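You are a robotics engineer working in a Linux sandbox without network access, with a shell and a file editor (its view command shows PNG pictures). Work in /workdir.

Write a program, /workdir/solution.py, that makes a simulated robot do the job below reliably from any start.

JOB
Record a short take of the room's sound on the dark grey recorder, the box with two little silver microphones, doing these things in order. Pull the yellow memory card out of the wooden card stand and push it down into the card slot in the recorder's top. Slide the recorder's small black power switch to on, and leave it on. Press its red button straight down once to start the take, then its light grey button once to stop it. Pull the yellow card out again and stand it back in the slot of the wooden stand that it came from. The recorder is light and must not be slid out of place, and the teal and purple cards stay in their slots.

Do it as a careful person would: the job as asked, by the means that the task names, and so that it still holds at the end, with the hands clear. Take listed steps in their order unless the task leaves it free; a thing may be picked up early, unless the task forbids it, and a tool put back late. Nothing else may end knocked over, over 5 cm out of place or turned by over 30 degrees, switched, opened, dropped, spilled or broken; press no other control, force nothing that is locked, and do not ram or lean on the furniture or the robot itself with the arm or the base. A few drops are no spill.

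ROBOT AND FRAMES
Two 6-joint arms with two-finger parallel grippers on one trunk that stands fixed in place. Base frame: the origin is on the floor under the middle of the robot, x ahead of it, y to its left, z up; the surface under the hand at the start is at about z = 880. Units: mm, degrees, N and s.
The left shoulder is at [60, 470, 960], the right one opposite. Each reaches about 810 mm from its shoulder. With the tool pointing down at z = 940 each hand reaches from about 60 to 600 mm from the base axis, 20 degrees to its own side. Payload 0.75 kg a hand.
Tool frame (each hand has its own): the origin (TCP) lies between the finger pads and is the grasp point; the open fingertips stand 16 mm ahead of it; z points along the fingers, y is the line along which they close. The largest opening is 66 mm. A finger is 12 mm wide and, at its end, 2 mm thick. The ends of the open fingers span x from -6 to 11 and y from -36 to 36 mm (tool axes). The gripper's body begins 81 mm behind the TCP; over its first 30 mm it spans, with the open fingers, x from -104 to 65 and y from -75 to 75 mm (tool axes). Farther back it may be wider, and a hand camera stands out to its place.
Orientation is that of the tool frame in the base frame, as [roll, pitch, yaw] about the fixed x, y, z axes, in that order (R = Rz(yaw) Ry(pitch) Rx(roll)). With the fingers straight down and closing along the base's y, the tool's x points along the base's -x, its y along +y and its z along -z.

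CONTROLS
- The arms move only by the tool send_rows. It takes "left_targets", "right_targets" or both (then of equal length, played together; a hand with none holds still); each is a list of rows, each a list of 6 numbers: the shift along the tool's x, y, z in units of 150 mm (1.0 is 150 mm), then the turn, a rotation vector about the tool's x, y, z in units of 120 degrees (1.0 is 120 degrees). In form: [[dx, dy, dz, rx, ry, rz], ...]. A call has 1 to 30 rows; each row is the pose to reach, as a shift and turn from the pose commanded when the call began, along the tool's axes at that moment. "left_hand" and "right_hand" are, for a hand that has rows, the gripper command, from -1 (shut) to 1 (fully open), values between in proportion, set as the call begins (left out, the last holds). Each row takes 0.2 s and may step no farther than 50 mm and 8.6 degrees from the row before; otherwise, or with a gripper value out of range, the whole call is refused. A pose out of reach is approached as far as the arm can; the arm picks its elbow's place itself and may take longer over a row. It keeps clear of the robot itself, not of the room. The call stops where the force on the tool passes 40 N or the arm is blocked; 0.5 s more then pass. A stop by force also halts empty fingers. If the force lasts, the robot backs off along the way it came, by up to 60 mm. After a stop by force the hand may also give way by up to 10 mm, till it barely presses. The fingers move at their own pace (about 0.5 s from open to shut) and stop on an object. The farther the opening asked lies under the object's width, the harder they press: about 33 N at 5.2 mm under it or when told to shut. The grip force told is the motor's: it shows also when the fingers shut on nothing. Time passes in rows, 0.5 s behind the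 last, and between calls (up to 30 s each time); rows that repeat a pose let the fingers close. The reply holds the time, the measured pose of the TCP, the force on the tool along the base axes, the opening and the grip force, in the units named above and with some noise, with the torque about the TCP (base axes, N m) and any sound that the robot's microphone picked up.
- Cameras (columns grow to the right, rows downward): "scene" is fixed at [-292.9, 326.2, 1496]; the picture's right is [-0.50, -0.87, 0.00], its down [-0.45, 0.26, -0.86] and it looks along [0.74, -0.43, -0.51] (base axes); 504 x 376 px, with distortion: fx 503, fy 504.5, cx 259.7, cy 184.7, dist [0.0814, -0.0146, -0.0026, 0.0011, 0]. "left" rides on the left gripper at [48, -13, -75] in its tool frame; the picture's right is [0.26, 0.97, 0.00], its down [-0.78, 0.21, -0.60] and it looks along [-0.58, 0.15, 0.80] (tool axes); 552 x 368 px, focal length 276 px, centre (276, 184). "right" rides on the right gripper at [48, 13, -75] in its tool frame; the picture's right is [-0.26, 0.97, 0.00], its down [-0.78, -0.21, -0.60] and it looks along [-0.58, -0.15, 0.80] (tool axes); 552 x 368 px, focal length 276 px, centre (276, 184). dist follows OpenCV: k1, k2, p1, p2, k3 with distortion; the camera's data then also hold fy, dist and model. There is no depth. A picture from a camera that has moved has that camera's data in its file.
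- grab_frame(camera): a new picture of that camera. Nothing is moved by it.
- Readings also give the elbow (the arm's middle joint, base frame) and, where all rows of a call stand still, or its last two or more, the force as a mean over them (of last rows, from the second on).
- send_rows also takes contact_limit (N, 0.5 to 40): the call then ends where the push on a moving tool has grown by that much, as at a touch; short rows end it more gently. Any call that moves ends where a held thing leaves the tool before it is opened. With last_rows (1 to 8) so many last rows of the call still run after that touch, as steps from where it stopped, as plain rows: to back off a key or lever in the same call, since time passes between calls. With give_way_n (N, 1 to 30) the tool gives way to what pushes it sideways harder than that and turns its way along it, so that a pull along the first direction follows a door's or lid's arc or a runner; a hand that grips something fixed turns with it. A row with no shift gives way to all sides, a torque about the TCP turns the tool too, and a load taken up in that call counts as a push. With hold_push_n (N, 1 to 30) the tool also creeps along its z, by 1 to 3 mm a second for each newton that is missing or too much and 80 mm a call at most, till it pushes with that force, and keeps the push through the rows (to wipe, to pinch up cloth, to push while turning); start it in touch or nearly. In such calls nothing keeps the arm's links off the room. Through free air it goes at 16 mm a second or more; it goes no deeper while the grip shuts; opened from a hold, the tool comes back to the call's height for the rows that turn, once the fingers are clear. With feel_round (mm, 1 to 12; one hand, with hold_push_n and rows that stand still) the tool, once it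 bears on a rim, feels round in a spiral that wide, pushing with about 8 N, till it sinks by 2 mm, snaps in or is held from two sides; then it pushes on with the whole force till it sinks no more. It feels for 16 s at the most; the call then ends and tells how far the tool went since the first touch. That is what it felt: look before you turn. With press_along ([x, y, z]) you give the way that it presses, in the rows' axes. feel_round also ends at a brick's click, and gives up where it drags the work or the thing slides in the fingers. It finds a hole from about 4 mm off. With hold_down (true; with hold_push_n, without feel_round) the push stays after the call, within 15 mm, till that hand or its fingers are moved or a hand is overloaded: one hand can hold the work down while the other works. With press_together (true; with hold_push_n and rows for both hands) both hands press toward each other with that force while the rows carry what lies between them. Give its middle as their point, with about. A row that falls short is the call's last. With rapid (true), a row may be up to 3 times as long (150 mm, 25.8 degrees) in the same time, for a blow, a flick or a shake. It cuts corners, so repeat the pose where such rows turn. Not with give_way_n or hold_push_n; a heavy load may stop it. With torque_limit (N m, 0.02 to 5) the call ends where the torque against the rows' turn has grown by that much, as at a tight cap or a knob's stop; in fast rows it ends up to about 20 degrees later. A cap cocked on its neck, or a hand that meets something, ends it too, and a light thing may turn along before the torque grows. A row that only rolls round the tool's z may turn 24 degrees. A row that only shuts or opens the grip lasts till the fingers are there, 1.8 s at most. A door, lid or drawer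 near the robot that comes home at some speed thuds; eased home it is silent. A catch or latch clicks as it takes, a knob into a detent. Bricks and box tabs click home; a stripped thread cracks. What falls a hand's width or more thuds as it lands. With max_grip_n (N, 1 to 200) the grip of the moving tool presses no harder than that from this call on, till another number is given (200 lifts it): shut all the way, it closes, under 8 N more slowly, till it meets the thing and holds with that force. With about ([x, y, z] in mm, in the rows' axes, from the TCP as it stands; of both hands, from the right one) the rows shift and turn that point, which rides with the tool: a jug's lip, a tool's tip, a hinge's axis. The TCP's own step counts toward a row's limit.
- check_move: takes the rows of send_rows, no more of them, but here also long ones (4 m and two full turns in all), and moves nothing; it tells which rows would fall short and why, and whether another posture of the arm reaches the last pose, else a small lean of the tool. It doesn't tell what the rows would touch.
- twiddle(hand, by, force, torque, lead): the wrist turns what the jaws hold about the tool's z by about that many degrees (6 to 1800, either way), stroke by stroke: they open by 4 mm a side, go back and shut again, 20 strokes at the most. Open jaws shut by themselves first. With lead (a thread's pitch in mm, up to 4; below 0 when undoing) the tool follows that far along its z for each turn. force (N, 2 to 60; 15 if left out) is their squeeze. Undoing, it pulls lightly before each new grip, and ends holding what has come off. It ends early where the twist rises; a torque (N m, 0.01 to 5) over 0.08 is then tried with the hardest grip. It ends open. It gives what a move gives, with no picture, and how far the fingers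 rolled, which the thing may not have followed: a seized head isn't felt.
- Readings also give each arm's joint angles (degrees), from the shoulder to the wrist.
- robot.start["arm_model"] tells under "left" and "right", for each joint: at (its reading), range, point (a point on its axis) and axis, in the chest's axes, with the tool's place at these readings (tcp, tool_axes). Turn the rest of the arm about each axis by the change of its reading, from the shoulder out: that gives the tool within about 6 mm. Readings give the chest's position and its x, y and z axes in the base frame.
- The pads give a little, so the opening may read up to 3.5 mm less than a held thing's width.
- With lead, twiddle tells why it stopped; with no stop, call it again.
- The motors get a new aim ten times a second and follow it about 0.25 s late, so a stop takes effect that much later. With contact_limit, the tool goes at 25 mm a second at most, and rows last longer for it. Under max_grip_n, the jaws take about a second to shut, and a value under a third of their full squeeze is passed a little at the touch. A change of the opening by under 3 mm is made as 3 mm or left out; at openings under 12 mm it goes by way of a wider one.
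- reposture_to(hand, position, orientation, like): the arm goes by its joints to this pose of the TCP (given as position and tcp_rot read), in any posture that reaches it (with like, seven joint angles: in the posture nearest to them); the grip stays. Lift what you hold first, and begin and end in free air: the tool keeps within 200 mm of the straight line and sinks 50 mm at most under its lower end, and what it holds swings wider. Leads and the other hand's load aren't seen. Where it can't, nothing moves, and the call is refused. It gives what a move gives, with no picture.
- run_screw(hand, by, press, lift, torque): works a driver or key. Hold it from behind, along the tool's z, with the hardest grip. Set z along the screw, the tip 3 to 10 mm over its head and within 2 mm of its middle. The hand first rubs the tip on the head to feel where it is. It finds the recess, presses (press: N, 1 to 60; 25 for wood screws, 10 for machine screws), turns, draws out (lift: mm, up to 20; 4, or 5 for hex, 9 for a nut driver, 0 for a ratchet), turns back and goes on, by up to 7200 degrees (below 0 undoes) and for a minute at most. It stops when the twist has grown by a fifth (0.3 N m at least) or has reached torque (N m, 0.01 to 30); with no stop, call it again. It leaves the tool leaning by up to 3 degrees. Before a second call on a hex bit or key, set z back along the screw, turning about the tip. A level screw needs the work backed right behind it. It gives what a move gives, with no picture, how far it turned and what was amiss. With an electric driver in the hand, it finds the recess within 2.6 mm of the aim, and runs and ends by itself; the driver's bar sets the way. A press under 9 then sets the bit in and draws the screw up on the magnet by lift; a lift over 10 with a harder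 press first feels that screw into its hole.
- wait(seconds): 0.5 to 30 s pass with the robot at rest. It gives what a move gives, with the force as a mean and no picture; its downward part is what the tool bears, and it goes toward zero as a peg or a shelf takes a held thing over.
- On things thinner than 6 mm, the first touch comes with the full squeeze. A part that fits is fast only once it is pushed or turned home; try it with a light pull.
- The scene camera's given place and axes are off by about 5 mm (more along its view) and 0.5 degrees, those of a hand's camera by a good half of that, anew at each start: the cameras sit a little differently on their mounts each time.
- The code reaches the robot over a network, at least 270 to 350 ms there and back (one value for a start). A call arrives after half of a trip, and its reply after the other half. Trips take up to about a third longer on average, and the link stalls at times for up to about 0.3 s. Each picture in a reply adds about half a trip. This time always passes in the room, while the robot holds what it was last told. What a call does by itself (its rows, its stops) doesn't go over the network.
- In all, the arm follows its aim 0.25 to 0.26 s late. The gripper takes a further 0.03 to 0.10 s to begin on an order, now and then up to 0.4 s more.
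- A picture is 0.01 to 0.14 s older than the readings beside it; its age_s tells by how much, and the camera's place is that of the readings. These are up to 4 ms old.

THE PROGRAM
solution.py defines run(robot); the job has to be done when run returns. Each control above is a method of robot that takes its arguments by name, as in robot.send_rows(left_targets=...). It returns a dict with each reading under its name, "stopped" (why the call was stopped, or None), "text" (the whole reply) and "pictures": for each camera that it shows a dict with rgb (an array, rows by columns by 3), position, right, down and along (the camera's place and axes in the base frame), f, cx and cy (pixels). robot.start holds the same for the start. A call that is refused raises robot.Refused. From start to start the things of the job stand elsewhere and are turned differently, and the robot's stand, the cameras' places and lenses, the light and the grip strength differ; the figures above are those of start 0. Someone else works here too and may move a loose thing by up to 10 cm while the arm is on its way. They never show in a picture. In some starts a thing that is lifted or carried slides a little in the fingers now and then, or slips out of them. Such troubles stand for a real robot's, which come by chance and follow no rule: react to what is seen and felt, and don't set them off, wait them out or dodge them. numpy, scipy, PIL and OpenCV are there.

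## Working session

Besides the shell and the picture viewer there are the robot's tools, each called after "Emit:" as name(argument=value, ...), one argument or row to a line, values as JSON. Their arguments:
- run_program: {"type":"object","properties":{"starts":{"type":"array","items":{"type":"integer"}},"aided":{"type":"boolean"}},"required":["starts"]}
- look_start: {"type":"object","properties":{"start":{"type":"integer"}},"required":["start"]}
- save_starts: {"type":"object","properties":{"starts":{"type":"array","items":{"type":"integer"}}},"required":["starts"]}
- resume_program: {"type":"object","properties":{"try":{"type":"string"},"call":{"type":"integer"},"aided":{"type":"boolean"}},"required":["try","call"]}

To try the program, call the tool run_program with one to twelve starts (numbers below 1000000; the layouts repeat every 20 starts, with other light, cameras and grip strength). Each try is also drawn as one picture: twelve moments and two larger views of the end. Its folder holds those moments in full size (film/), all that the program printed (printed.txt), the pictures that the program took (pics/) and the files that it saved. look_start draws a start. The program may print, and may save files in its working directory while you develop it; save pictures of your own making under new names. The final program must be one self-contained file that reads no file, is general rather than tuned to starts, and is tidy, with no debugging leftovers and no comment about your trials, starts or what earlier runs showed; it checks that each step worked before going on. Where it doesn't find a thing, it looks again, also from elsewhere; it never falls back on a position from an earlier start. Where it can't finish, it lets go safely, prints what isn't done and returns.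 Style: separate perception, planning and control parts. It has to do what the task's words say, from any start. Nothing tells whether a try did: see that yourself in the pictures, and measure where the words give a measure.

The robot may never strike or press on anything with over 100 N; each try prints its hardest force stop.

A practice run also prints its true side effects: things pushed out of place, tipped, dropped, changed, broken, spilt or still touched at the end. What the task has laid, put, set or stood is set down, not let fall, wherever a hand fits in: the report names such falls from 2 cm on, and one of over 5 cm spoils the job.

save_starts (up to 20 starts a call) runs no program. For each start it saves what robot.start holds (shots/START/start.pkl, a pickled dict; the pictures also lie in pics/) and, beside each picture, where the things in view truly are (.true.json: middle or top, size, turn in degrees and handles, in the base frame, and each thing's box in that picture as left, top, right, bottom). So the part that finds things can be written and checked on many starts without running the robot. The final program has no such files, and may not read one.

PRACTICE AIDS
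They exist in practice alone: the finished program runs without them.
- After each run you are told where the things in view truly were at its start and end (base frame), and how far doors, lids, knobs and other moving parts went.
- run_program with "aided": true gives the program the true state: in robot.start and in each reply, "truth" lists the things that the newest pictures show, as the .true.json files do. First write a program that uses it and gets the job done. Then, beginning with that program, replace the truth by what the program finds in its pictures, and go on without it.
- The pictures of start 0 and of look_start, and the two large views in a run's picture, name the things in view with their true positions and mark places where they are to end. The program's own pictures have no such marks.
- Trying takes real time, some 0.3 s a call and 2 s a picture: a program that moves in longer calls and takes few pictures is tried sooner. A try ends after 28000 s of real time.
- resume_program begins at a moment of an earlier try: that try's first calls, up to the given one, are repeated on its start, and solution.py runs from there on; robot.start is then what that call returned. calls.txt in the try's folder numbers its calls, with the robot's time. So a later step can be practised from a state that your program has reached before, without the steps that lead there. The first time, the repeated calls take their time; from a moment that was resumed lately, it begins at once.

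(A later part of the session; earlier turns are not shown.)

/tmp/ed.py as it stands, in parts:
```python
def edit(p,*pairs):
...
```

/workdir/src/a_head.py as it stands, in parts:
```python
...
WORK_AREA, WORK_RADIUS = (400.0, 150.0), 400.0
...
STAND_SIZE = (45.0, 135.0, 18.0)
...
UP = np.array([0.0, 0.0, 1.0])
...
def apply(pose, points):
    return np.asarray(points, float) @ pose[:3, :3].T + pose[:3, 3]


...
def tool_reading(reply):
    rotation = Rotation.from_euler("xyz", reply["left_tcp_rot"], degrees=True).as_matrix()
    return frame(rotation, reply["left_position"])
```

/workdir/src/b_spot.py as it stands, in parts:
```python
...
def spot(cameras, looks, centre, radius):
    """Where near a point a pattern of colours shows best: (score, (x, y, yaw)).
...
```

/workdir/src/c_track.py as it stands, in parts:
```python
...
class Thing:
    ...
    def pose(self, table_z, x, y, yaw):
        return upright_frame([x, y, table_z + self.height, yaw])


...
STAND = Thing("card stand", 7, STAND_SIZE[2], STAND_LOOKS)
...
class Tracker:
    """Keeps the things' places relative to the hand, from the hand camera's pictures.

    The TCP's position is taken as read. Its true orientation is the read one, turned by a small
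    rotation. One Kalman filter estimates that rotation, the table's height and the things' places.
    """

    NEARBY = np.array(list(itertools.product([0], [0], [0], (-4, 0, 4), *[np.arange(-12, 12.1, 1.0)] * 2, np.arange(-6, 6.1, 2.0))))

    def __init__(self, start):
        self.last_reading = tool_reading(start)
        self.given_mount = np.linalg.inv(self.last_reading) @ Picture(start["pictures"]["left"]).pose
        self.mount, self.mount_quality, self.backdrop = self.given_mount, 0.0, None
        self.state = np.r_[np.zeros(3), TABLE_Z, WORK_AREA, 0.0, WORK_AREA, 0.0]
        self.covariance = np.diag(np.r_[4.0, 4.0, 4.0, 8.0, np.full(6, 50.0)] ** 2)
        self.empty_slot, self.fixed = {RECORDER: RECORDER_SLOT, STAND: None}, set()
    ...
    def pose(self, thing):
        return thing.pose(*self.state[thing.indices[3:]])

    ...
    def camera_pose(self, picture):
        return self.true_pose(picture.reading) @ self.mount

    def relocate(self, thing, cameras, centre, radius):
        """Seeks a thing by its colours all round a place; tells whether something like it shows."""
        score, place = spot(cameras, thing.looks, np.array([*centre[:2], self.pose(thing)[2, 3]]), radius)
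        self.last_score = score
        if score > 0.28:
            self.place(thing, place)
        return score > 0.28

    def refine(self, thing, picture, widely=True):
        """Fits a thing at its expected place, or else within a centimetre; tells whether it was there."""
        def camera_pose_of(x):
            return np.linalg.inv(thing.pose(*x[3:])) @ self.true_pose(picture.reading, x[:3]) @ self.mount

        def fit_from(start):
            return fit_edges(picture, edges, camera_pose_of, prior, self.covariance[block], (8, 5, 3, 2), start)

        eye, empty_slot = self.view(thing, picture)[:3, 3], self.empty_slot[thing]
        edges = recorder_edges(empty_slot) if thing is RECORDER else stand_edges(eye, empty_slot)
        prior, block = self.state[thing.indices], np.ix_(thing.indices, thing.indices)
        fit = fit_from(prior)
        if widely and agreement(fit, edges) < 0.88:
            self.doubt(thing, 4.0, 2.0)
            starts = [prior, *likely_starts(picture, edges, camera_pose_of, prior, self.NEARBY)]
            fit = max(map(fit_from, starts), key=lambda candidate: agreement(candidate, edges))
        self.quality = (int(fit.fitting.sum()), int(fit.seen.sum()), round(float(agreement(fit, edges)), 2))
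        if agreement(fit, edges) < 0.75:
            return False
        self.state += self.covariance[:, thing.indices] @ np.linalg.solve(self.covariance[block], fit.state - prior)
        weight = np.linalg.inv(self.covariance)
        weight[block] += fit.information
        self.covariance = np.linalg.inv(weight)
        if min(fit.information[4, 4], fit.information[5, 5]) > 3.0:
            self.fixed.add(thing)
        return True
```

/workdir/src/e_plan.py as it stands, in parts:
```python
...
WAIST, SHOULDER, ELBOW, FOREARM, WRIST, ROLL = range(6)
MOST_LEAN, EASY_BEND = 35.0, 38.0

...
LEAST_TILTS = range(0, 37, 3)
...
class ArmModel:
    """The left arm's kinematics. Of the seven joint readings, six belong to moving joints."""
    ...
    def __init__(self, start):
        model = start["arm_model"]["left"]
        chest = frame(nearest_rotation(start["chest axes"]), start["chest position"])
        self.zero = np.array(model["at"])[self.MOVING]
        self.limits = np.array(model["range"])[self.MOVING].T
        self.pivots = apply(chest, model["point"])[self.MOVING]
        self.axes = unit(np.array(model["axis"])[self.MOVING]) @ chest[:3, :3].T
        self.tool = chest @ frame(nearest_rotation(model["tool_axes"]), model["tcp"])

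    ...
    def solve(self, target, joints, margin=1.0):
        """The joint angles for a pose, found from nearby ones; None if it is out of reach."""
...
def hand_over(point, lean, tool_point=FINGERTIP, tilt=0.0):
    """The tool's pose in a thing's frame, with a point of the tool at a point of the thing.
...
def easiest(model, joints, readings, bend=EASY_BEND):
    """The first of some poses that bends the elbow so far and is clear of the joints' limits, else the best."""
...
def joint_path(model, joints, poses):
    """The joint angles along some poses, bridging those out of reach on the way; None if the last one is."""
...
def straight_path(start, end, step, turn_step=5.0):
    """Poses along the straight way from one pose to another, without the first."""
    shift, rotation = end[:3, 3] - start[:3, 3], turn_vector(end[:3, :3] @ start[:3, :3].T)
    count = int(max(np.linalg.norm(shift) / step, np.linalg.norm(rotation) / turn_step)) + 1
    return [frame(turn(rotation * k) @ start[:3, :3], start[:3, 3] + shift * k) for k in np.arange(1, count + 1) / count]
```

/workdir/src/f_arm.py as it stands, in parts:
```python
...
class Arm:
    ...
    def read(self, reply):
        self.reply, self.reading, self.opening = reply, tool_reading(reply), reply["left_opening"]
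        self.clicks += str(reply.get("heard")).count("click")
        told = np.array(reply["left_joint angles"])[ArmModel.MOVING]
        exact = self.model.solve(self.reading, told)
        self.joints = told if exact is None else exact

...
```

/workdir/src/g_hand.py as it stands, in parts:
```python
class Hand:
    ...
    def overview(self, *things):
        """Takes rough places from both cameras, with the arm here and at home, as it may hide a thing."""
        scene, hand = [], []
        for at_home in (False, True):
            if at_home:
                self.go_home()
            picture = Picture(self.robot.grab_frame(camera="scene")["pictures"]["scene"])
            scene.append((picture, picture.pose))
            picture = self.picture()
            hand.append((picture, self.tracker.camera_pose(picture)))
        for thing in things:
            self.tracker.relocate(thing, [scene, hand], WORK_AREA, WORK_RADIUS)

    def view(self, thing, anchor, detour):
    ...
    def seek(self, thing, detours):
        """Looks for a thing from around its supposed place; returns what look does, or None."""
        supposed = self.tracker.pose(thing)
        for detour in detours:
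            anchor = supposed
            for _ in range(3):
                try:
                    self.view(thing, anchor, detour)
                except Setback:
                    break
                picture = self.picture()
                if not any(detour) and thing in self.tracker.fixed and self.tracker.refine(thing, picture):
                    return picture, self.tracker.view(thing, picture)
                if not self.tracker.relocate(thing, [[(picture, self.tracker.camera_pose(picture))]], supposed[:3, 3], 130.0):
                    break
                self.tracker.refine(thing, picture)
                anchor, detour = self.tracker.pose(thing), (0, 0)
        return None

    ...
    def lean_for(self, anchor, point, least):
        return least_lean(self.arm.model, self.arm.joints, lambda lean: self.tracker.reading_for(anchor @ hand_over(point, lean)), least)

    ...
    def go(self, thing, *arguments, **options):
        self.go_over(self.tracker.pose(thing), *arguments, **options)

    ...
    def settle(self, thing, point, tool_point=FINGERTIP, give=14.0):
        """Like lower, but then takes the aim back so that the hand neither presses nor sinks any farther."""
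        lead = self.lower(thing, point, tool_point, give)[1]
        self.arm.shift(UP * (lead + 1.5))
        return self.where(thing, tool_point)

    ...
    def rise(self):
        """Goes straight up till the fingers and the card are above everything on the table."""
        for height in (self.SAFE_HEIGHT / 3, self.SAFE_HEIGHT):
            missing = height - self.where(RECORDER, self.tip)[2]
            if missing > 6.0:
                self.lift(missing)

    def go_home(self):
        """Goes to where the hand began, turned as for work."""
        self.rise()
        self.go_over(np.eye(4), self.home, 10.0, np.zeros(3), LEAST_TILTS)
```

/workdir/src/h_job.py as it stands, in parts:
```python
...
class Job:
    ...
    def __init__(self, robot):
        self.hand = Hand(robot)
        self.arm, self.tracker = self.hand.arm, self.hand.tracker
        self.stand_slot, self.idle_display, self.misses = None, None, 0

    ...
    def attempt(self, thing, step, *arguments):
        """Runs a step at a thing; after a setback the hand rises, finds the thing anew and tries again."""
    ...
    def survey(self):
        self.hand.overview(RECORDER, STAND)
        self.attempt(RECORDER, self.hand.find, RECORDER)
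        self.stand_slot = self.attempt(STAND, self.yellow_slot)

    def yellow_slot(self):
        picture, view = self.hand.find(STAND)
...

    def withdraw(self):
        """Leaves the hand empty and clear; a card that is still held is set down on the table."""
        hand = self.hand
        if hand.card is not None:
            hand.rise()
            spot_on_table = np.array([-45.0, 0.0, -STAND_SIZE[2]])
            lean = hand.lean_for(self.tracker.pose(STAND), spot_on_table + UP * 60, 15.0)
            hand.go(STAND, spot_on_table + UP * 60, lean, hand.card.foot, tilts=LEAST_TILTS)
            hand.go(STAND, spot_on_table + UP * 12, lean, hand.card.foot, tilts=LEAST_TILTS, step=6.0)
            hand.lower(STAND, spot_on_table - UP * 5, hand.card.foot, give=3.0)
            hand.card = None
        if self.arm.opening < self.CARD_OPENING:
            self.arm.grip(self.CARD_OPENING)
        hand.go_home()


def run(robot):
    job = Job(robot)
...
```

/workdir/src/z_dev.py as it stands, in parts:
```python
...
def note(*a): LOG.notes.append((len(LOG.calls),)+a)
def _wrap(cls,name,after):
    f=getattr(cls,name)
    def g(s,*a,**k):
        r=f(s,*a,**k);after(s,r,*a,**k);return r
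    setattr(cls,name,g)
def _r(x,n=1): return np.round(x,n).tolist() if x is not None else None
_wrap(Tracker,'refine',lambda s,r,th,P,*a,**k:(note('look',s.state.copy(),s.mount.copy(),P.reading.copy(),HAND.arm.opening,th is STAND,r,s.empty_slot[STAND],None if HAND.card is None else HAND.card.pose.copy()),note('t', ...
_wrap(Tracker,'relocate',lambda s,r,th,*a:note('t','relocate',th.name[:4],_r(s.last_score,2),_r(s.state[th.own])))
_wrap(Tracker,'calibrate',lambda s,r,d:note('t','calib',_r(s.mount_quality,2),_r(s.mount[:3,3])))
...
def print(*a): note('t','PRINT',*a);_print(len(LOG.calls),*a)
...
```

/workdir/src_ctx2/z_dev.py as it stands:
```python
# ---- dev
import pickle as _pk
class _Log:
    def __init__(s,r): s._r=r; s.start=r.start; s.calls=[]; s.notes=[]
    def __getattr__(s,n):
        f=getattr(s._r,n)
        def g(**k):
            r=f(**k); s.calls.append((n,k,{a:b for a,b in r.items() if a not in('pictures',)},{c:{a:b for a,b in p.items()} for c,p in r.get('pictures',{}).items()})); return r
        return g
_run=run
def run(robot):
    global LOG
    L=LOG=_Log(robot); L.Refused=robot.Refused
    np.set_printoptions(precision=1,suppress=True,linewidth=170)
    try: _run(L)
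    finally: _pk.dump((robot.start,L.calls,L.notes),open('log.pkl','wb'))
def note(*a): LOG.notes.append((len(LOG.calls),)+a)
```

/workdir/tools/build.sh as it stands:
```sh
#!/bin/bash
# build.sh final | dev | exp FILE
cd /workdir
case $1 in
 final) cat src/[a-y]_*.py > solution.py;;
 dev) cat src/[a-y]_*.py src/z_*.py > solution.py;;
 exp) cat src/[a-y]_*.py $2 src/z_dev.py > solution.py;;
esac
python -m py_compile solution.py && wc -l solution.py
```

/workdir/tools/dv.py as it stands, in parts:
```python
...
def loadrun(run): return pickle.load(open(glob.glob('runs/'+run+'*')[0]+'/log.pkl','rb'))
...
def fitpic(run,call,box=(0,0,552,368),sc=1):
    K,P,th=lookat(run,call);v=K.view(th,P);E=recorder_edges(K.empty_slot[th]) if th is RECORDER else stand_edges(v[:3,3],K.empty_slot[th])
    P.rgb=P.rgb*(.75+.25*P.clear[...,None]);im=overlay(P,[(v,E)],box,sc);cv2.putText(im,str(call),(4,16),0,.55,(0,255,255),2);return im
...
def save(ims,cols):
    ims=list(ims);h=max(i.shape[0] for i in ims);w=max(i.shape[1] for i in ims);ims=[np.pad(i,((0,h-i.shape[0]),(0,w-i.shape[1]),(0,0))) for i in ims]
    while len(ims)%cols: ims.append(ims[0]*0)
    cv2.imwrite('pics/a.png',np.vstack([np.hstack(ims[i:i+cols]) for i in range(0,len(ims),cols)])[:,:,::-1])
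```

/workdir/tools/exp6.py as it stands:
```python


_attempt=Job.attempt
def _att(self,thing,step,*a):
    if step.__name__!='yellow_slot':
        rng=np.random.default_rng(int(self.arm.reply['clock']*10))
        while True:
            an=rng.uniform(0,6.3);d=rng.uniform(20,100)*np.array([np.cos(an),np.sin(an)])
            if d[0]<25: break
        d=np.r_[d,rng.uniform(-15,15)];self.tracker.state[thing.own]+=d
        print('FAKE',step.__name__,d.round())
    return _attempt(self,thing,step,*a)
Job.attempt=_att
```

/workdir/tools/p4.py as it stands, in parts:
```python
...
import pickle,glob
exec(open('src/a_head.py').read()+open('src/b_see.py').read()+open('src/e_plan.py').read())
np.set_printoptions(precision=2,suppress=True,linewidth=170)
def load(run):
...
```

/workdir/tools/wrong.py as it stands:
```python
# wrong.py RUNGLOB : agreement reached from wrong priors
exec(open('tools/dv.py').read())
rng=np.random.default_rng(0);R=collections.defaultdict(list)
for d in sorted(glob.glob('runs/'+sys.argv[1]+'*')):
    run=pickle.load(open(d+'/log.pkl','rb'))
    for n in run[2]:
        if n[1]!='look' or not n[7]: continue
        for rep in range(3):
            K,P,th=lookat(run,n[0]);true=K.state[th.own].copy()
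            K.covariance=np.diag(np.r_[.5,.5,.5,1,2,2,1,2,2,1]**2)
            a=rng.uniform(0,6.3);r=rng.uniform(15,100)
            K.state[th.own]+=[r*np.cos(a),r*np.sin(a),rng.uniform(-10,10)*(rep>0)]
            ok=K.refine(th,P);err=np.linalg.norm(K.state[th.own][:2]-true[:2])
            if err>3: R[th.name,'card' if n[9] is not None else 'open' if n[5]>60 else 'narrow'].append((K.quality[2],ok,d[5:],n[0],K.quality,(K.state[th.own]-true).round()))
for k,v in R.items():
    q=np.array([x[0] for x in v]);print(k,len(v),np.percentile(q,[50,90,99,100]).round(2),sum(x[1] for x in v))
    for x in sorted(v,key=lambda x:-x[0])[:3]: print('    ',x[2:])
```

```bash
cd /workdir; cat > /tmp/e.py <<'EOF'
exec(open('tools/ed.py').read())
edit('c_track.py',
(("    def relocate(self","    def refine(self"),
'''    def spot(self, thing, cameras, centre, radius):
        return spot(cameras, thing.looks, np.array([*centre[:2], self.pose(thing)[2, 3]]), radius)

    def search(self, thing, picture, centre):
        """Seeks a thing by its colours round a place, then where it was expected; tells whether it seems to show."""
        expected = self.state[thing.own]
        score, coloured = self.spot(thing, [[(picture, self.camera_pose(picture))]], centre, 130.0)
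        for place in (coloured, expected):
            self.place(thing, place)
            if self.refine(thing, picture):
                return True
        self.place(thing, coloured if score > 0.35 else expected)
        return score > 0.35

'''),
("*[np.arange(-12, 12.1, 1.0)] * 2","*[np.arange(-16, 16.1, 1.0)] * 2"),
("or else within a centimetre;","or else near it;"),
)
edit('g_hand.py',
("            self.tracker.relocate(thing, [scene, hand], WORK_AREA, WORK_RADIUS)\n",
"""            score, place = self.tracker.spot(thing, [scene, hand], WORK_AREA, WORK_RADIUS)
            if score > 0.28:
                self.tracker.place(thing, place)
"""),
(("                if not self.tracker.relocate(","                anchor, detour = self"),
"""                if not self.tracker.search(thing, picture, supposed[:3, 3]):
                    break
"""))
edit('e_plan.py',
("MOST_LEAN, EASY_BEND = 35.0, 38.0","MOST_LEAN, EASY_BEND, SHOULDER_BACK = 35.0, 38.0, -33.0"),
("        self.pivots = apply(chest","        self.limits[0, SHOULDER] = max(self.limits[0, SHOULDER], SHOULDER_BACK)\n        self.pivots = apply(chest"))
edit('h_job.py',
("self.stand_slot, self.idle_display, self.misses = None, None, 0","self.stand_place, self.stand_slot, self.idle_display, self.misses = None, None, None, 0"),
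("        self.stand_slot = self.attempt(STAND, self.yellow_slot)\n","        self.stand_slot = self.attempt(STAND, self.yellow_slot)\n        self.stand_place = self.tracker.state[STAND.own]\n"),
(("    def withdraw(self):","        if self.arm.opening < self.CARD_OPENING:"),
'''    def set_card_down(self):
        """Lowers the card where the stand was seen, till it meets the stand or else the table."""
        hand, slot, foot = self.hand, self.stand_slot, self.hand.card.foot
        hand.rise()
        self.tracker.place(STAND, self.stand_place)
        lean = np.clip(hand.card.lean, hand.lean_for(self.tracker.pose(STAND), slot + UP * 25, 5.0), MOST_LEAN)
        hand.go(STAND, slot + UP * 55, lean, foot, tilts=LEAST_TILTS)
        hand.go(STAND, slot + UP * 20, lean, foot, step=5.0)
        hand.settle(STAND, slot - UP * (STAND_SIZE[2] + 8), foot, give=5.0)
        hand.card = None

    def withdraw(self):
        """Leaves the hand empty and clear."""
        if self.hand.card is not None:
            self.set_card_down()
'''),
("        hand.go_home()\n\n\ndef run","        self.hand.go_home()\n\n\ndef run"))
edit('z_dev.py',
("_wrap(Tracker,'relocate',lambda s,r,th,*a:note('t','relocate',th.name[:4],_r(s.last_score,2),_r(s.state[th.own])))","_wrap(Tracker,'spot',lambda s,r,th,*a:note('t','spot',th.name[:4],_r(r[0],2),_r(r[1])))"))
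EOF
python /tmp/e.py
cat > tools/home.py <<'EOF'
exec(open('tools/dv.py').read())
R=[]
for f in sorted(glob.glob('shots/*/start.pkl')):
    s=pickle.load(open(f,'rb'));M=ArmModel(s);j=np.array(s['left_joint angles'])[M.MOVING];home=tool_reading(s)[:3,3]
    poses=[hand_over(home,10.,np.zeros(3),t) for t in LEAST_TILTS]
    p=easiest(M,j,poses);sol=M.solve(p,j)
    path=joint_path(M,j,straight_path(tool_reading(s),p,20.))
    R.append((f,None if sol is None else sol.round(),path is None,[i for i,q in enumerate(poses) if q is p][0]))
print(sum(r[1] is None for r in R),sum(r[2] for r in R),collections.Counter(r[3] for r in R))
A=np.array([r[1] for r in R if r[1] is not None]);print(A.min(0),A.max(0),M.limits)
EOF
python tools/home.py; python tools/wrong.py 024_start10
```

```text
0 0 Counter({0: 100})
[ -8. -26.  79.   7.  88.  85.] [ 46.  -0. 105.  11. 112. 137.] [[-175.  -33.    2. -175. -105. -175.]
 [ 175.   70.  178.  175.  126.  175.]]
('recorder', 'open') 104 [0.23 0.46 0.57 0.62] 0
     ('024_start105', 113, (114, 164, 0.62), array([ -9., -62.,  -9.]))
     ('024_start105', 127, (181, 263, 0.57), array([ 9., 21., -3.]))
     ('024_start103', 141, (108, 250, 0.54), array([24.,  2., -7.]))
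('card stand', 'open') 46 [0.   0.6  0.68 0.68] 0
     ('024_start101', 9, (57, 73, 0.68), array([-20., -41.,  -3.]))
     ('024_start101', 11, (71, 87, 0.68), array([ 16., -60.,  -6.]))
     ('024_start100', 11, (74, 91, 0.67), array([-10., -59.,  -4.]))
('card stand', 'narrow') 23 [0.   0.   0.62 0.63] 0
     ('024_start100', 29, (46, 57, 0.63), array([-14.,  24.,   0.]))
     ('024_start103', 15, (50, 68, 0.59), array([14., 33.,  5.]))
     ('024_start100', 15, (5, 51, 0.0), array([ 27., -21.,   0.]))
('card stand', 'card') 77 [0.   0.58 1.   1.  ] 4
     ('024_start101', 205, (57, 57, 1.0), array([-2., 45.,  0.]))
     ('024_start101', 207, (49, 49, 1.0), array([-0., 14.,  0.]))
     ('024_start103', 41, (64, 67, 0.98), array([-0., 45., -0.]))
('recorder', 'card') 56 [0.   0.52 0.61 0.64] 0
     ('024_start101', 62, (59, 96, 0.64), array([  0., -22.,   0.]))
     ('024_start103', 43, (68, 125, 0.59), array([-26.,   4.,  -3.]))
     ('024_start100', 44, (61, 121, 0.56), array([ 23., -10.,   5.]))
('recorder', 'narrow') 69 [0.   0.55 0.68 0.7 ] 0
     ('024_start100', 153, (89, 116, 0.7), array([ -3., -22.,  -2.]))
     ('024_start105', 149, (101, 152, 0.67), array([-22., -16.,   0.]))
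     ('024_start103', 157, (82, 125, 0.66), array([  1., -21.,  -2.]))
```

```bash
cd /workdir; python - <<'EOF'
exec(open('tools/dv.py').read())
run=loadrun('024_start101')
print([(n[0],n[3],n[4],n[5],n[6]) for n in run[2] if n[1]=='t' and n[2]=='refine' and n[0]>195])
save([fitpic(run,c) for c in (205,207,209,211)],2)
EOF
```

```text
[(201, 'card', 'glance', True, (96, 96, 1.0)), (203, 'card', 'main', True, (81, 81, 1.0)), (205, 'card', 'main', True, (56, 60, 0.96)), (207, 'card', 'main', True, (53, 53, 1.0)), (218, 'card', 'glance', True, (50, 50, 1.0)), (243, 'card', 'main', True, (91, 91, 1.0))]Traceback (most recent call last):
  File "<stdin>", line 4, in <module>
  File "<string>", line 14, in fitpic
  File "<string>", line 9, in lookat
IndexError: list index out of range
```

View /workdir/pics/a.png

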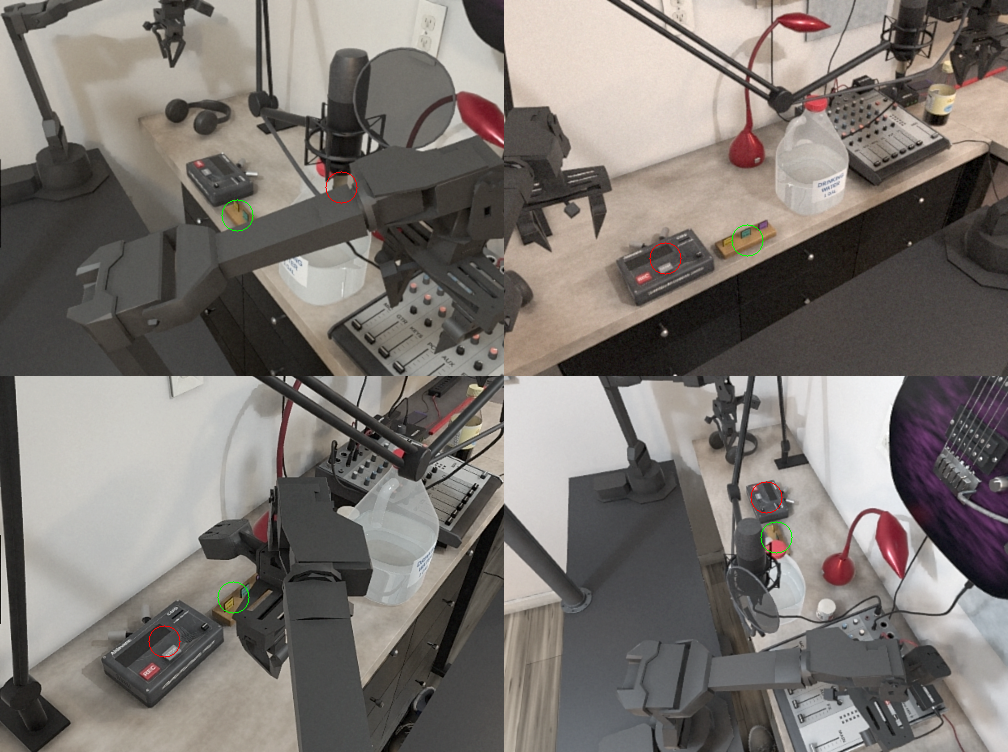

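```bash
cd /workdir; tools/build.sh exp tools/exp6.py
```

```text
1276 solution.py
```

Emit:
run_program(
  starts=[102,45,107],
  aided=true,
)

```text
start 102: the program ran to its end; ended at 388 s after 290 calls; force stops 0; side effects: none; picture: runs/029_start102/film.png
truly, at the start (base frame, mm): memory card middle [276.0, 45.0, 902.0], turned -90.0 degrees; recorder's card slot top [321.0, 125.0, 906.0], turned -90.0 degrees; recorder power switch middle [262.0, 120.0, 923.0], slid to 0.0 (shut 0.0, open 12.0); recorder's red button middle [268.0, 235.0, 920.0], slid to -0.0 (shut 0.0, open 2.0); recorder's grey button middle [268.0, 190.0, 920.0], slid to -0.0 (shut 0.0, open 2.0); card stand's left slot top [276.0, 45.0, 886.0], turned -90.0 degrees; lid middle [380.0, -744.0, 1058.0], turned -68.0 degrees; guitar lead middle [520.0, -459.0, 1152.0]; phones knob middle [416.0, -596.0, 960.0], turned to 60.0 degrees (shut 0.0, open 270.0); effects send knob middle [390.0, -534.0, 957.0], turned to 135.0 degrees (shut 0.0, open 270.0); effects bass knob middle [421.0, -532.0, 961.0], turned to 135.0 degrees (shut 0.0, open 270.0); phantom power switch middle [454.0, -566.0, 964.0], slid to -0.0 (shut 0.0, open 12.0); mixer power switch middle [456.0, -598.0, 964.0], slid to -0.0 (shut 0.0, open 12.0); effects treble knob middle [452.0, -531.0, 966.0], turned to 135.0 degrees (shut 0.0, open 270.0); effects pan knob middle [360.0, -535.0, 951.0], turned to 135.0 degrees (shut 0.0, open 270.0); aux send knob middle [389.0, -503.0, 957.0], turned to 135.0 degrees (shut 0.0, open 270.0)
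truly, at the end (base frame, mm): memory card middle [275.0, 45.0, 902.0], turned -88.0 degrees; recorder's card slot top [322.0, 125.0, 906.0], turned -90.0 degrees; recorder power switch middle [275.0, 120.0, 923.0], slid to 12.0 (shut 0.0, open 12.0); recorder's red button middle [268.0, 235.0, 920.0], slid to -0.0 (shut 0.0, open 2.0); recorder's grey button middle [269.0, 190.0, 920.0], slid to -0.0 (shut 0.0, open 2.0); card stand's left slot top [275.0, 45.0, 886.0], turned -90.0 degrees; lid middle [380.0, -744.0, 1058.0], turned -68.0 degrees; guitar lead middle [520.0, -459.0, 1152.0]; phones knob middle [416.0, -596.0, 960.0], turned to 60.0 degrees (shut 0.0, open 270.0); effects send knob middle [390.0, -534.0, 957.0], turned to 135.0 degrees (shut 0.0, open 270.0); effects bass knob middle [421.0, -532.0, 961.0], turned to 135.0 degrees (shut 0.0, open 270.0); mixer power switch middle [456.0, -598.0, 964.0], slid to -0.0 (shut 0.0, open 12.0); phantom power switch middle [454.0, -566.0, 964.0], slid to -0.0 (shut 0.0, open 12.0); effects treble knob middle [452.0, -531.0, 966.0], turned to 135.0 degrees (shut 0.0, open 270.0); effects pan knob middle [360.0, -535.0, 951.0], turned to 135.0 degrees (shut 0.0, open 270.0); aux send knob middle [389.0, -503.0, 957.0], turned to 135.0 degrees (shut 0.0, open 270.0)
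truly, parts that move: recorder power switch slides from 0 (shut) to 12 (open) mm: 0 at the start, 0 to 12 on the way, 12 at the end; recorder's red button slides from 0 (shut) to 2 (open) mm: -0 at the start, -0 to 2 on the way, -0 at the end; recorder's grey button slides from 0 (shut) to 2 (open) mm: -0 at the start, -0 to 2 on the way, -0 at the end; phones knob turns from 0 (shut) to 270 (open) degrees: 60 at the start, 60 to 60 on the way, 60 at the end; effects send knob turns from 0 (shut) to 270 (open) degrees: 135 at the start, 135 to 135 on the way, 135 at the end; effects bass knob turns from 0 (shut) to 270 (open) degrees: 135 at the start, 135 to 135 on the way, 135 at the end; phantom power switch slides from 0 (shut) to 12 (open) mm: -0 at the start, -0 to -0 on the way, -0 at the end; mixer power switch slides from 0 (shut) to 12 (open) mm: -0 at the start, -0 to -0 on the way, -0 at the end
5 FAKE find [-61. -51.   8.]
22 FAKE pull_card [-93. -29.   9.]
24 Trying again: the card stand isn't where it was.
61 FAKE push_card [ -5. -38.  10.]
67 Trying again: the recorder isn't where it was.
125 FAKE switch_on [ 18.  42. -15.]
127 Trying again: the recorder isn't where it was.
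157 FAKE press [16. 89.  8.]
159 Trying again: the recorder isn't where it was.
176 FAKE press [  2. -28.  -2.]
178 Trying again: the recorder isn't where it was.
200 FAKE pull_card [-49.  65.  -5.]
202 Trying again: the recorder isn't where it was.
233 FAKE push_card [-23.  -0.  -2.]
239 Trying again: the card stand isn't where it was.
289 The take is recorded and the yellow card is back in the stand.

start 45: the program ran to its end; ended at 391 s after 306 calls; force stops 0; side effects: none; picture: runs/029_start45/film.png
truly, at the start (base frame, mm): memory card middle [359.0, 45.0, 902.0], turned -90.0 degrees; recorder's card slot top [404.0, 125.0, 906.0], turned -90.0 degrees; recorder power switch middle [345.0, 120.0, 923.0], slid to 0.0 (shut 0.0, open 12.0); recorder's red button middle [351.0, 235.0, 920.0], slid to -0.0 (shut 0.0, open 2.0); recorder's grey button middle [351.0, 190.0, 920.0], slid to -0.0 (shut 0.0, open 2.0); card stand's left slot top [359.0, 45.0, 886.0], turned -90.0 degrees; effects channel fader middle [367.0, -539.0, 939.0], slid to -0.0 (shut 0.0, open 56.0); aux channel fader middle [365.0, -508.0, 939.0], slid to -0.0 (shut 0.0, open 56.0); main fader middle [369.0, -600.0, 939.0], slid to -0.0 (shut 0.0, open 56.0); computer channel fader middle [364.0, -477.0, 939.0], slid to -0.0 (shut 0.0, open 56.0); keys channel fader middle [363.0, -446.0, 939.0], slid to -0.0 (shut 0.0, open 56.0); guitar channel fader middle [361.0, -415.0, 939.0], slid to -0.0 (shut 0.0, open 56.0); effects pan knob middle [460.0, -535.0, 951.0], turned to 135.0 degrees (shut 0.0, open 270.0); aux pan knob middle [458.0, -504.0, 951.0], turned to 135.0 degrees (shut 0.0, open 270.0); computer pan knob middle [457.0, -473.0, 951.0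], turned to 135.0 degrees (shut 0.0, open 270.0); headphones middle [490.0, 520.0, 917.0], turned -70.0 degrees
truly, at the end (base frame, mm): memory card middle [359.0, 44.0, 902.0], turned -90.0 degrees; recorder's card slot top [405.0, 125.0, 906.0], turned -90.0 degrees; recorder power switch middle [358.0, 120.0, 923.0], slid to 11.8 (shut 0.0, open 12.0); recorder's red button middle [352.0, 234.0, 920.0], slid to -0.0 (shut 0.0, open 2.0); recorder's grey button middle [352.0, 189.0, 920.0], slid to -0.0 (shut 0.0, open 2.0); card stand's left slot top [360.0, 45.0, 886.0], turned -90.0 degrees; effects channel fader middle [367.0, -539.0, 939.0], slid to -0.0 (shut 0.0, open 56.0); aux channel fader middle [365.0, -508.0, 939.0], slid to -0.0 (shut 0.0, open 56.0); main fader middle [369.0, -600.0, 939.0], slid to -0.0 (shut 0.0, open 56.0); computer channel fader middle [364.0, -477.0, 939.0], slid to -0.0 (shut 0.0, open 56.0); keys channel fader middle [363.0, -446.0, 939.0], slid to -0.0 (shut 0.0, open 56.0); guitar channel fader middle [361.0, -415.0, 939.0], slid to -0.0 (shut 0.0, open 56.0); effects pan knob middle [460.0, -535.0, 951.0], turned to 135.0 degrees (shut 0.0, open 270.0); aux pan knob middle [458.0, -504.0, 951.0], turned to 135.0 degrees (shut 0.0, open 270.0); computer pan knob middle [457.0, -473.0, 951.0], turned to 135.0 degrees (shut 0.0, open 270.0); headphones middle [490.0, 520.0, 917.0], turned -70.0 degrees
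truly, parts that move: recorder power switch slides from 0 (shut) to 12 (open) mm: 0 at the start, 0 to 12 on the way, 11.8 at the end; recorder's red button slides from 0 (shut) to 2 (open) mm: -0 at the start, -0 to 2 on the way, -0 at the end; recorder's grey button slides from 0 (shut) to 2 (open) mm: -0 at the start, -0 to 2 on the way, -0 at the end; effects channel fader slides from 0 (shut) to 56 (open) mm: -0 at the start, -0 to -0 on the way, -0 at the end; aux channel fader slides from 0 (shut) to 56 (open) mm: -0 at the start, -0 to -0 on the way, -0 at the end; main fader slides from 0 (shut) to 56 (open) mm: -0 at the start, -0 to -0 on the way, -0 at the end; computer channel fader slides from 0 (shut) to 56 (open) mm: -0 at the start, -0 to -0 on the way, -0 at the end; keys channel fader slides from 0 (shut) to 56 (open) mm: -0 at the start, -0 to -0 on the way, -0 at the end
5 FAKE find [-92. -37.  -9.]
20 FAKE pull_card [-42.  51.   9.]
22 Trying again: the card stand isn't where it was.
54 FAKE push_card [-85.  30.  -0.]
60 Trying again: the recorder isn't where it was.
134 FAKE switch_on [ 10. -22.   8.]
136 Trying again: the recorder isn't where it was.
167 FAKE press [-38.  71. -11.]
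169 Trying again: the recorder isn't where it was.
195 FAKE press [-70. -51. -13.]
197 Trying again: the recorder isn't where it was.
216 FAKE pull_card [  6. -44.  -0.]
218 Trying again: the recorder isn't where it was.
249 FAKE push_card [ 16. -67.   8.]
255 Trying again: the card stand isn't where it was.
305 The take is recorded and the yellow card is back in the stand.

start 107: the program ran to its end; ended at 514 s after 377 calls; force stops 0; side effects: none; picture: runs/029_start107/film.png
truly, at the start (base frame, mm): memory card middle [543.0, 45.0, 902.0], turned -90.0 degrees; recorder's card slot top [588.0, 125.0, 906.0], turned -90.0 degrees; recorder power switch middle [529.0, 120.0, 923.0], slid to 0.0 (shut 0.0, open 12.0); recorder's red button middle [535.0, 235.0, 920.0], slid to -0.0 (shut 0.0, open 2.0); recorder's grey button middle [535.0, 190.0, 920.0], slid to -0.0 (shut 0.0, open 2.0); card stand's left slot top [543.0, 45.0, 886.0], turned -90.0 degrees; effects channel fader middle [367.0, -539.0, 939.0], slid to -0.0 (shut 0.0, open 56.0); aux channel fader middle [365.0, -508.0, 939.0], slid to -0.0 (shut 0.0, open 56.0); main fader middle [369.0, -600.0, 939.0], slid to -0.0 (shut 0.0, open 56.0); computer channel fader middle [364.0, -477.0, 939.0], slid to -0.0 (shut 0.0, open 56.0); keys channel fader middle [363.0, -446.0, 939.0], slid to -0.0 (shut 0.0, open 56.0); guitar channel fader middle [361.0, -415.0, 939.0], slid to -0.0 (shut 0.0, open 56.0); effects pan knob middle [460.0, -535.0, 951.0], turned to 135.0 degrees (shut 0.0, open 270.0); aux pan knob middle [458.0, -504.0, 951.0], turned to 135.0 degrees (shut 0.0, open 270.0); computer pan knob middle [457.0, -473.0, 951.0], turned to 135.0 degrees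 (shut 0.0, open 270.0); microphone channel fader middle [360.0, -384.0, 939.0], slid to -0.0 (shut 0.0, open 56.0)
truly, at the end (base frame, mm): memory card middle [542.0, 45.0, 902.0], turned -89.0 degrees; recorder's card slot top [589.0, 125.0, 906.0], turned -90.0 degrees; recorder power switch middle [542.0, 120.0, 923.0], slid to 12.0 (shut 0.0, open 12.0); recorder's red button middle [535.0, 235.0, 920.0], slid to -0.0 (shut 0.0, open 2.0); recorder's grey button middle [535.0, 190.0, 920.0], slid to -0.0 (shut 0.0, open 2.0); card stand's left slot top [542.0, 45.0, 886.0], turned -90.0 degrees; effects channel fader middle [367.0, -539.0, 939.0], slid to -0.0 (shut 0.0, open 56.0); aux channel fader middle [365.0, -508.0, 939.0], slid to -0.0 (shut 0.0, open 56.0); main fader middle [369.0, -600.0, 939.0], slid to -0.0 (shut 0.0, open 56.0); computer channel fader middle [364.0, -477.0, 939.0], slid to -0.0 (shut 0.0, open 56.0); keys channel fader middle [363.0, -446.0, 939.0], slid to -0.0 (shut 0.0, open 56.0); guitar channel fader middle [361.0, -415.0, 939.0], slid to -0.0 (shut 0.0, open 56.0); effects pan knob middle [460.0, -535.0, 951.0], turned to 135.0 degrees (shut 0.0, open 270.0); aux pan knob middle [458.0, -504.0, 951.0], turned to 135.0 degrees (shut 0.0, open 270.0); computer pan knob middle [457.0, -473.0, 951.0], turned to 135.0 degrees (shut 0.0, open 270.0); microphone channel fader middle [360.0, -384.0, 939.0], slid to -0.0 (shut 0.0, open 56.0)
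truly, parts that move: recorder power switch slides from 0 (shut) to 12 (open) mm: 0 at the start, 0 to 12 on the way, 12 at the end; recorder's red button slides from 0 (shut) to 2 (open) mm: -0 at the start, -0 to 2 on the way, -0 at the end; recorder's grey button slides from 0 (shut) to 2 (open) mm: -0 at the start, -0 to 2 on the way, -0 at the end; effects channel fader slides from 0 (shut) to 56 (open) mm: -0 at the start, -0 to -0 on the way, -0 at the end; aux channel fader slides from 0 (shut) to 56 (open) mm: -0 at the start, -0 to -0 on the way, -0 at the end; main fader slides from 0 (shut) to 56 (open) mm: -0 at the start, -0 to -0 on the way, -0 at the end; computer channel fader slides from 0 (shut) to 56 (open) mm: -0 at the start, -0 to -0 on the way, -0 at the end; keys channel fader slides from 0 (shut) to 56 (open) mm: -0 at the start, -0 to -0 on the way, -0 at the end
5 FAKE find [-61. -51.   8.]
13 FAKE pull_card [-48.  16.  -9.]
15 Trying again: the card stand isn't where it was.
47 FAKE push_card [-44.  -6.  13.]
51 Trying again: the recorder isn't where it was.
98 FAKE switch_on [22. -3. 13.]
100 Trying again: the recorder isn't where it was.
137 Trying again: the switch hasn't reached on.
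163 FAKE press [ -5. -87.  -2.]
165 Trying again: the recorder isn't where it was.
189 FAKE press [-20. -54.  -3.]
191 Trying again: the recorder isn't where it was.
214 FAKE pull_card [-31.  69.  -6.]
216 Trying again: the recorder isn't where it was.
243 FAKE push_card [-84.  37. -12.]
247 Trying again: the card stand isn't where it was.
333 Trying again: the card doesn't slip into the card stand's slot.
376 The take is recorded and the yellow card is back in the stand.
```

```bash
cd /workdir; python - <<'EOF'
import pickle
s,c,n=pickle.load(open('runs/029_start107/log.pkl','rb'))
for x in n:
    if x[1]=='t' and (104<=x[0]<=162 or 249<=x[0]<=376) and x[2] not in('move',):
        y=list(x[2:])
        if x[2]=='refine': y=y[:5]+[y[5][3:]]
        print(x[0],*y)
EOF
```

```text
104 refine reco main True (316, 320, 0.98) [875.2, 563.3, 180.2, 0.5, 543.3, 1.2, 0.7]
106 refine reco main True (230, 239, 0.96) [875.2, 562.8, 180.4, 0.4, 543.1, 1.3, 0.7]
106 switch_travel 0.0
108 refine reco main True (152, 160, 0.95) [874.9, 562.3, 180.4, 0.2, 542.9, 1.3, 0.7]
129 lower [-0.5, -0.2, 2.7] 9.1
137 refine reco main True (124, 126, 0.98) [874.6, 562.5, 180.4, 0.4, 542.9, 1.3, 0.7]
137 switch_travel 10.6
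137 PRINT Trying again: the switch hasn't reached on.
139 refine reco main True (318, 320, 0.99) [876.0, 562.9, 179.7, 0.4, 543.0, 1.1, 0.6]
141 refine reco main True (223, 227, 0.98) [875.3, 563.0, 180.7, 0.4, 543.0, 1.5, 0.6]
141 switch_travel 10.6
143 refine reco main True (153, 166, 0.93) [875.2, 562.5, 180.3, 0.3, 542.8, 1.3, 0.6]
155 lower [0.0, -0.4, 4.9] 2.9
250 refine card main False (0, 115, 0.0) [874.6, 563.0, 179.0, 0.1, 460.7, 39.6, -11.0]
250 spot card 0.33000001311302185 [537.7, 2.6, 0.0]
250 refine card main False (71, 85, 0.72) [874.6, 563.0, 179.0, 0.1, 537.7, 2.6, 0.0]
250 refine card main False (0, 115, 0.0) [874.6, 563.0, 179.0, 0.1, 460.7, 39.6, -11.0]
256 spot card 1.1799999475479126 [537.0, -4.0, 0.0]
258 spot card 0.4099999964237213 [542.0, 34.0, 0.0]
258 refine card main True (75, 82, 0.9) [875.4, 563.0, 179.0, 0.1, 543.1, 37.1, 0.5]
260 refine card main False (58, 116, 0.55) [875.4, 563.0, 179.0, 0.1, 543.1, 37.1, 0.5]
260 spot card 0.36000001430511475 [542.0, 4.0, 0.0]
260 refine card main False (70, 86, 0.68) [875.4, 563.0, 179.0, 0.1, 542.0, 4.0, 0.0]
260 refine card main False (58, 115, 0.55) [875.4, 563.0, 179.0, 0.1, 543.1, 37.1, 0.5]
262 spot card 0.4399999976158142 [539.0, 1.0, -10.0]
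262 refine card main True (116, 116, 1.0) [875.0, 563.1, 179.0, -0.0, 543.5, 1.7, 0.2]
264 spot card 0.18000000715255737 [578.0, 43.0, 80.0]
264 refine card main False (72, 106, 0.54) [875.0, 563.1, 179.0, -0.0, 578.0, 43.0, 80.0]
264 refine card main False (23, 23, 0.0) [875.0, 563.1, 179.0, -0.0, 543.5, 1.7, 0.2]
266 spot card 0.36000001430511475 [545.0, 4.0, -10.0]
266 refine card main True (87, 87, 1.0) [876.0, 563.1, 179.0, -0.1, 545.8, 1.5, 0.1]
268 refine card main True (112, 113, 0.99) [875.4, 562.4, 178.5, 0.1, 544.3, 1.5, 0.9]
270 refine card glance True (114, 114, 1.0) [874.3, 561.8, 178.1, 0.1, 542.9, 0.8, 0.6]
270 card True 1.0 [0.0, 0.0, -0.0, 0.0] [-7.0, -0.1, 31.9] 34.0
272 refine card main True (91, 97, 0.84) [874.2, 561.8, 178.1, 0.0, 543.1, 0.4, 0.6]
274 refine card main True (74, 74, 1.0) [874.4, 561.6, 178.1, 0.0, 542.5, 0.0, 0.4]
276 refine card main True (71, 71, 1.0) [874.6, 561.7, 178.0, 0.0, 542.9, -0.2, 0.5]
285 lower [-0.3, -0.0, 6.6] 0.6
286 refine card glance True (62, 62, 1.0) [874.5, 561.5, 178.1, 0.0, 542.4, 0.1, 0.5]
290 lower [-0.7, 0.2, 0.5] 0.0
292 refine card main True (73, 74, 0.99) [874.3, 561.6, 178.2, 0.0, 542.5, 0.1, 0.5]
294 refine card main True (72, 73, 0.99) [874.5, 561.8, 178.0, 0.0, 543.0, -0.3, 0.5]
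307 lower [-0.0, -0.3, 7.2] 0.8
308 refine card glance True (62, 62, 1.0) [874.6, 561.4, 178.1, 0.0, 542.2, -0.1, 0.5]
309 lower [-1.0, 0.1, 2.2] 0.0
311 refine card main True (73, 73, 1.0) [874.4, 561.5, 178.1, 0.0, 542.3, -0.1, 0.5]
313 refine card main True (72, 72, 1.0) [874.5, 561.7, 178.1, 0.0, 542.6, -0.2, 0.4]
322 lower [-0.8, 0.6, 7.5] 0.0
323 refine card glance True (63, 63, 1.0) [874.8, 561.4, 178.0, 0.0, 542.0, -0.3, 0.4]
328 lower [-0.6, 0.0, 0.5] 0.0
333 lower [0.7, -0.6, 0.3] 5.8
333 PRINT Trying again: the card doesn't slip into the card stand's slot.
337 refine card main True (117, 117, 1.0) [875.0, 561.8, 178.3, -0.0, 543.7, 0.7, 0.5]
339 refine card glance True (117, 117, 1.0) [874.5, 561.4, 178.1, -0.0, 542.7, -0.0, 0.3]
339 card True 1.0 [0.0, -0.0, 0.0, 0.0] [-7.0, -0.1, 31.9] 34.1
341 refine card main True (92, 98, 0.86) [874.6, 561.4, 178.0, -0.0, 542.1, -0.4, 0.1]
343 refine card main True (76, 76, 1.0) [874.7, 561.5, 178.2, -0.0, 542.6, -0.0, 0.3]
345 refine card main True (66, 67, 0.99) [874.8, 561.4, 178.2, -0.0, 542.4, 0.0, 0.3]
352 lower [-0.7, -0.3, 5.4] 0.9
353 refine card glance True (61, 62, 0.99) [874.8, 561.3, 178.2, -0.0, 542.1, 0.1, 0.3]
358 lower [0.0, 0.2, -0.3] 0.4
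361 lower [0.0, 0.8, -5.3] 0.0
366 lower [-0.4, -0.2, -10.5] 0.8
371 lower [0.2, -0.5, -11.9] 4.6
376 refine card main True (99, 99, 1.0) [875.3, 561.9, 178.2, -0.0, 544.0, -0.0, 0.7]
376 yellow_share 1.0
376 PRINT The take is recorded and the yellow card is back in the stand.
```

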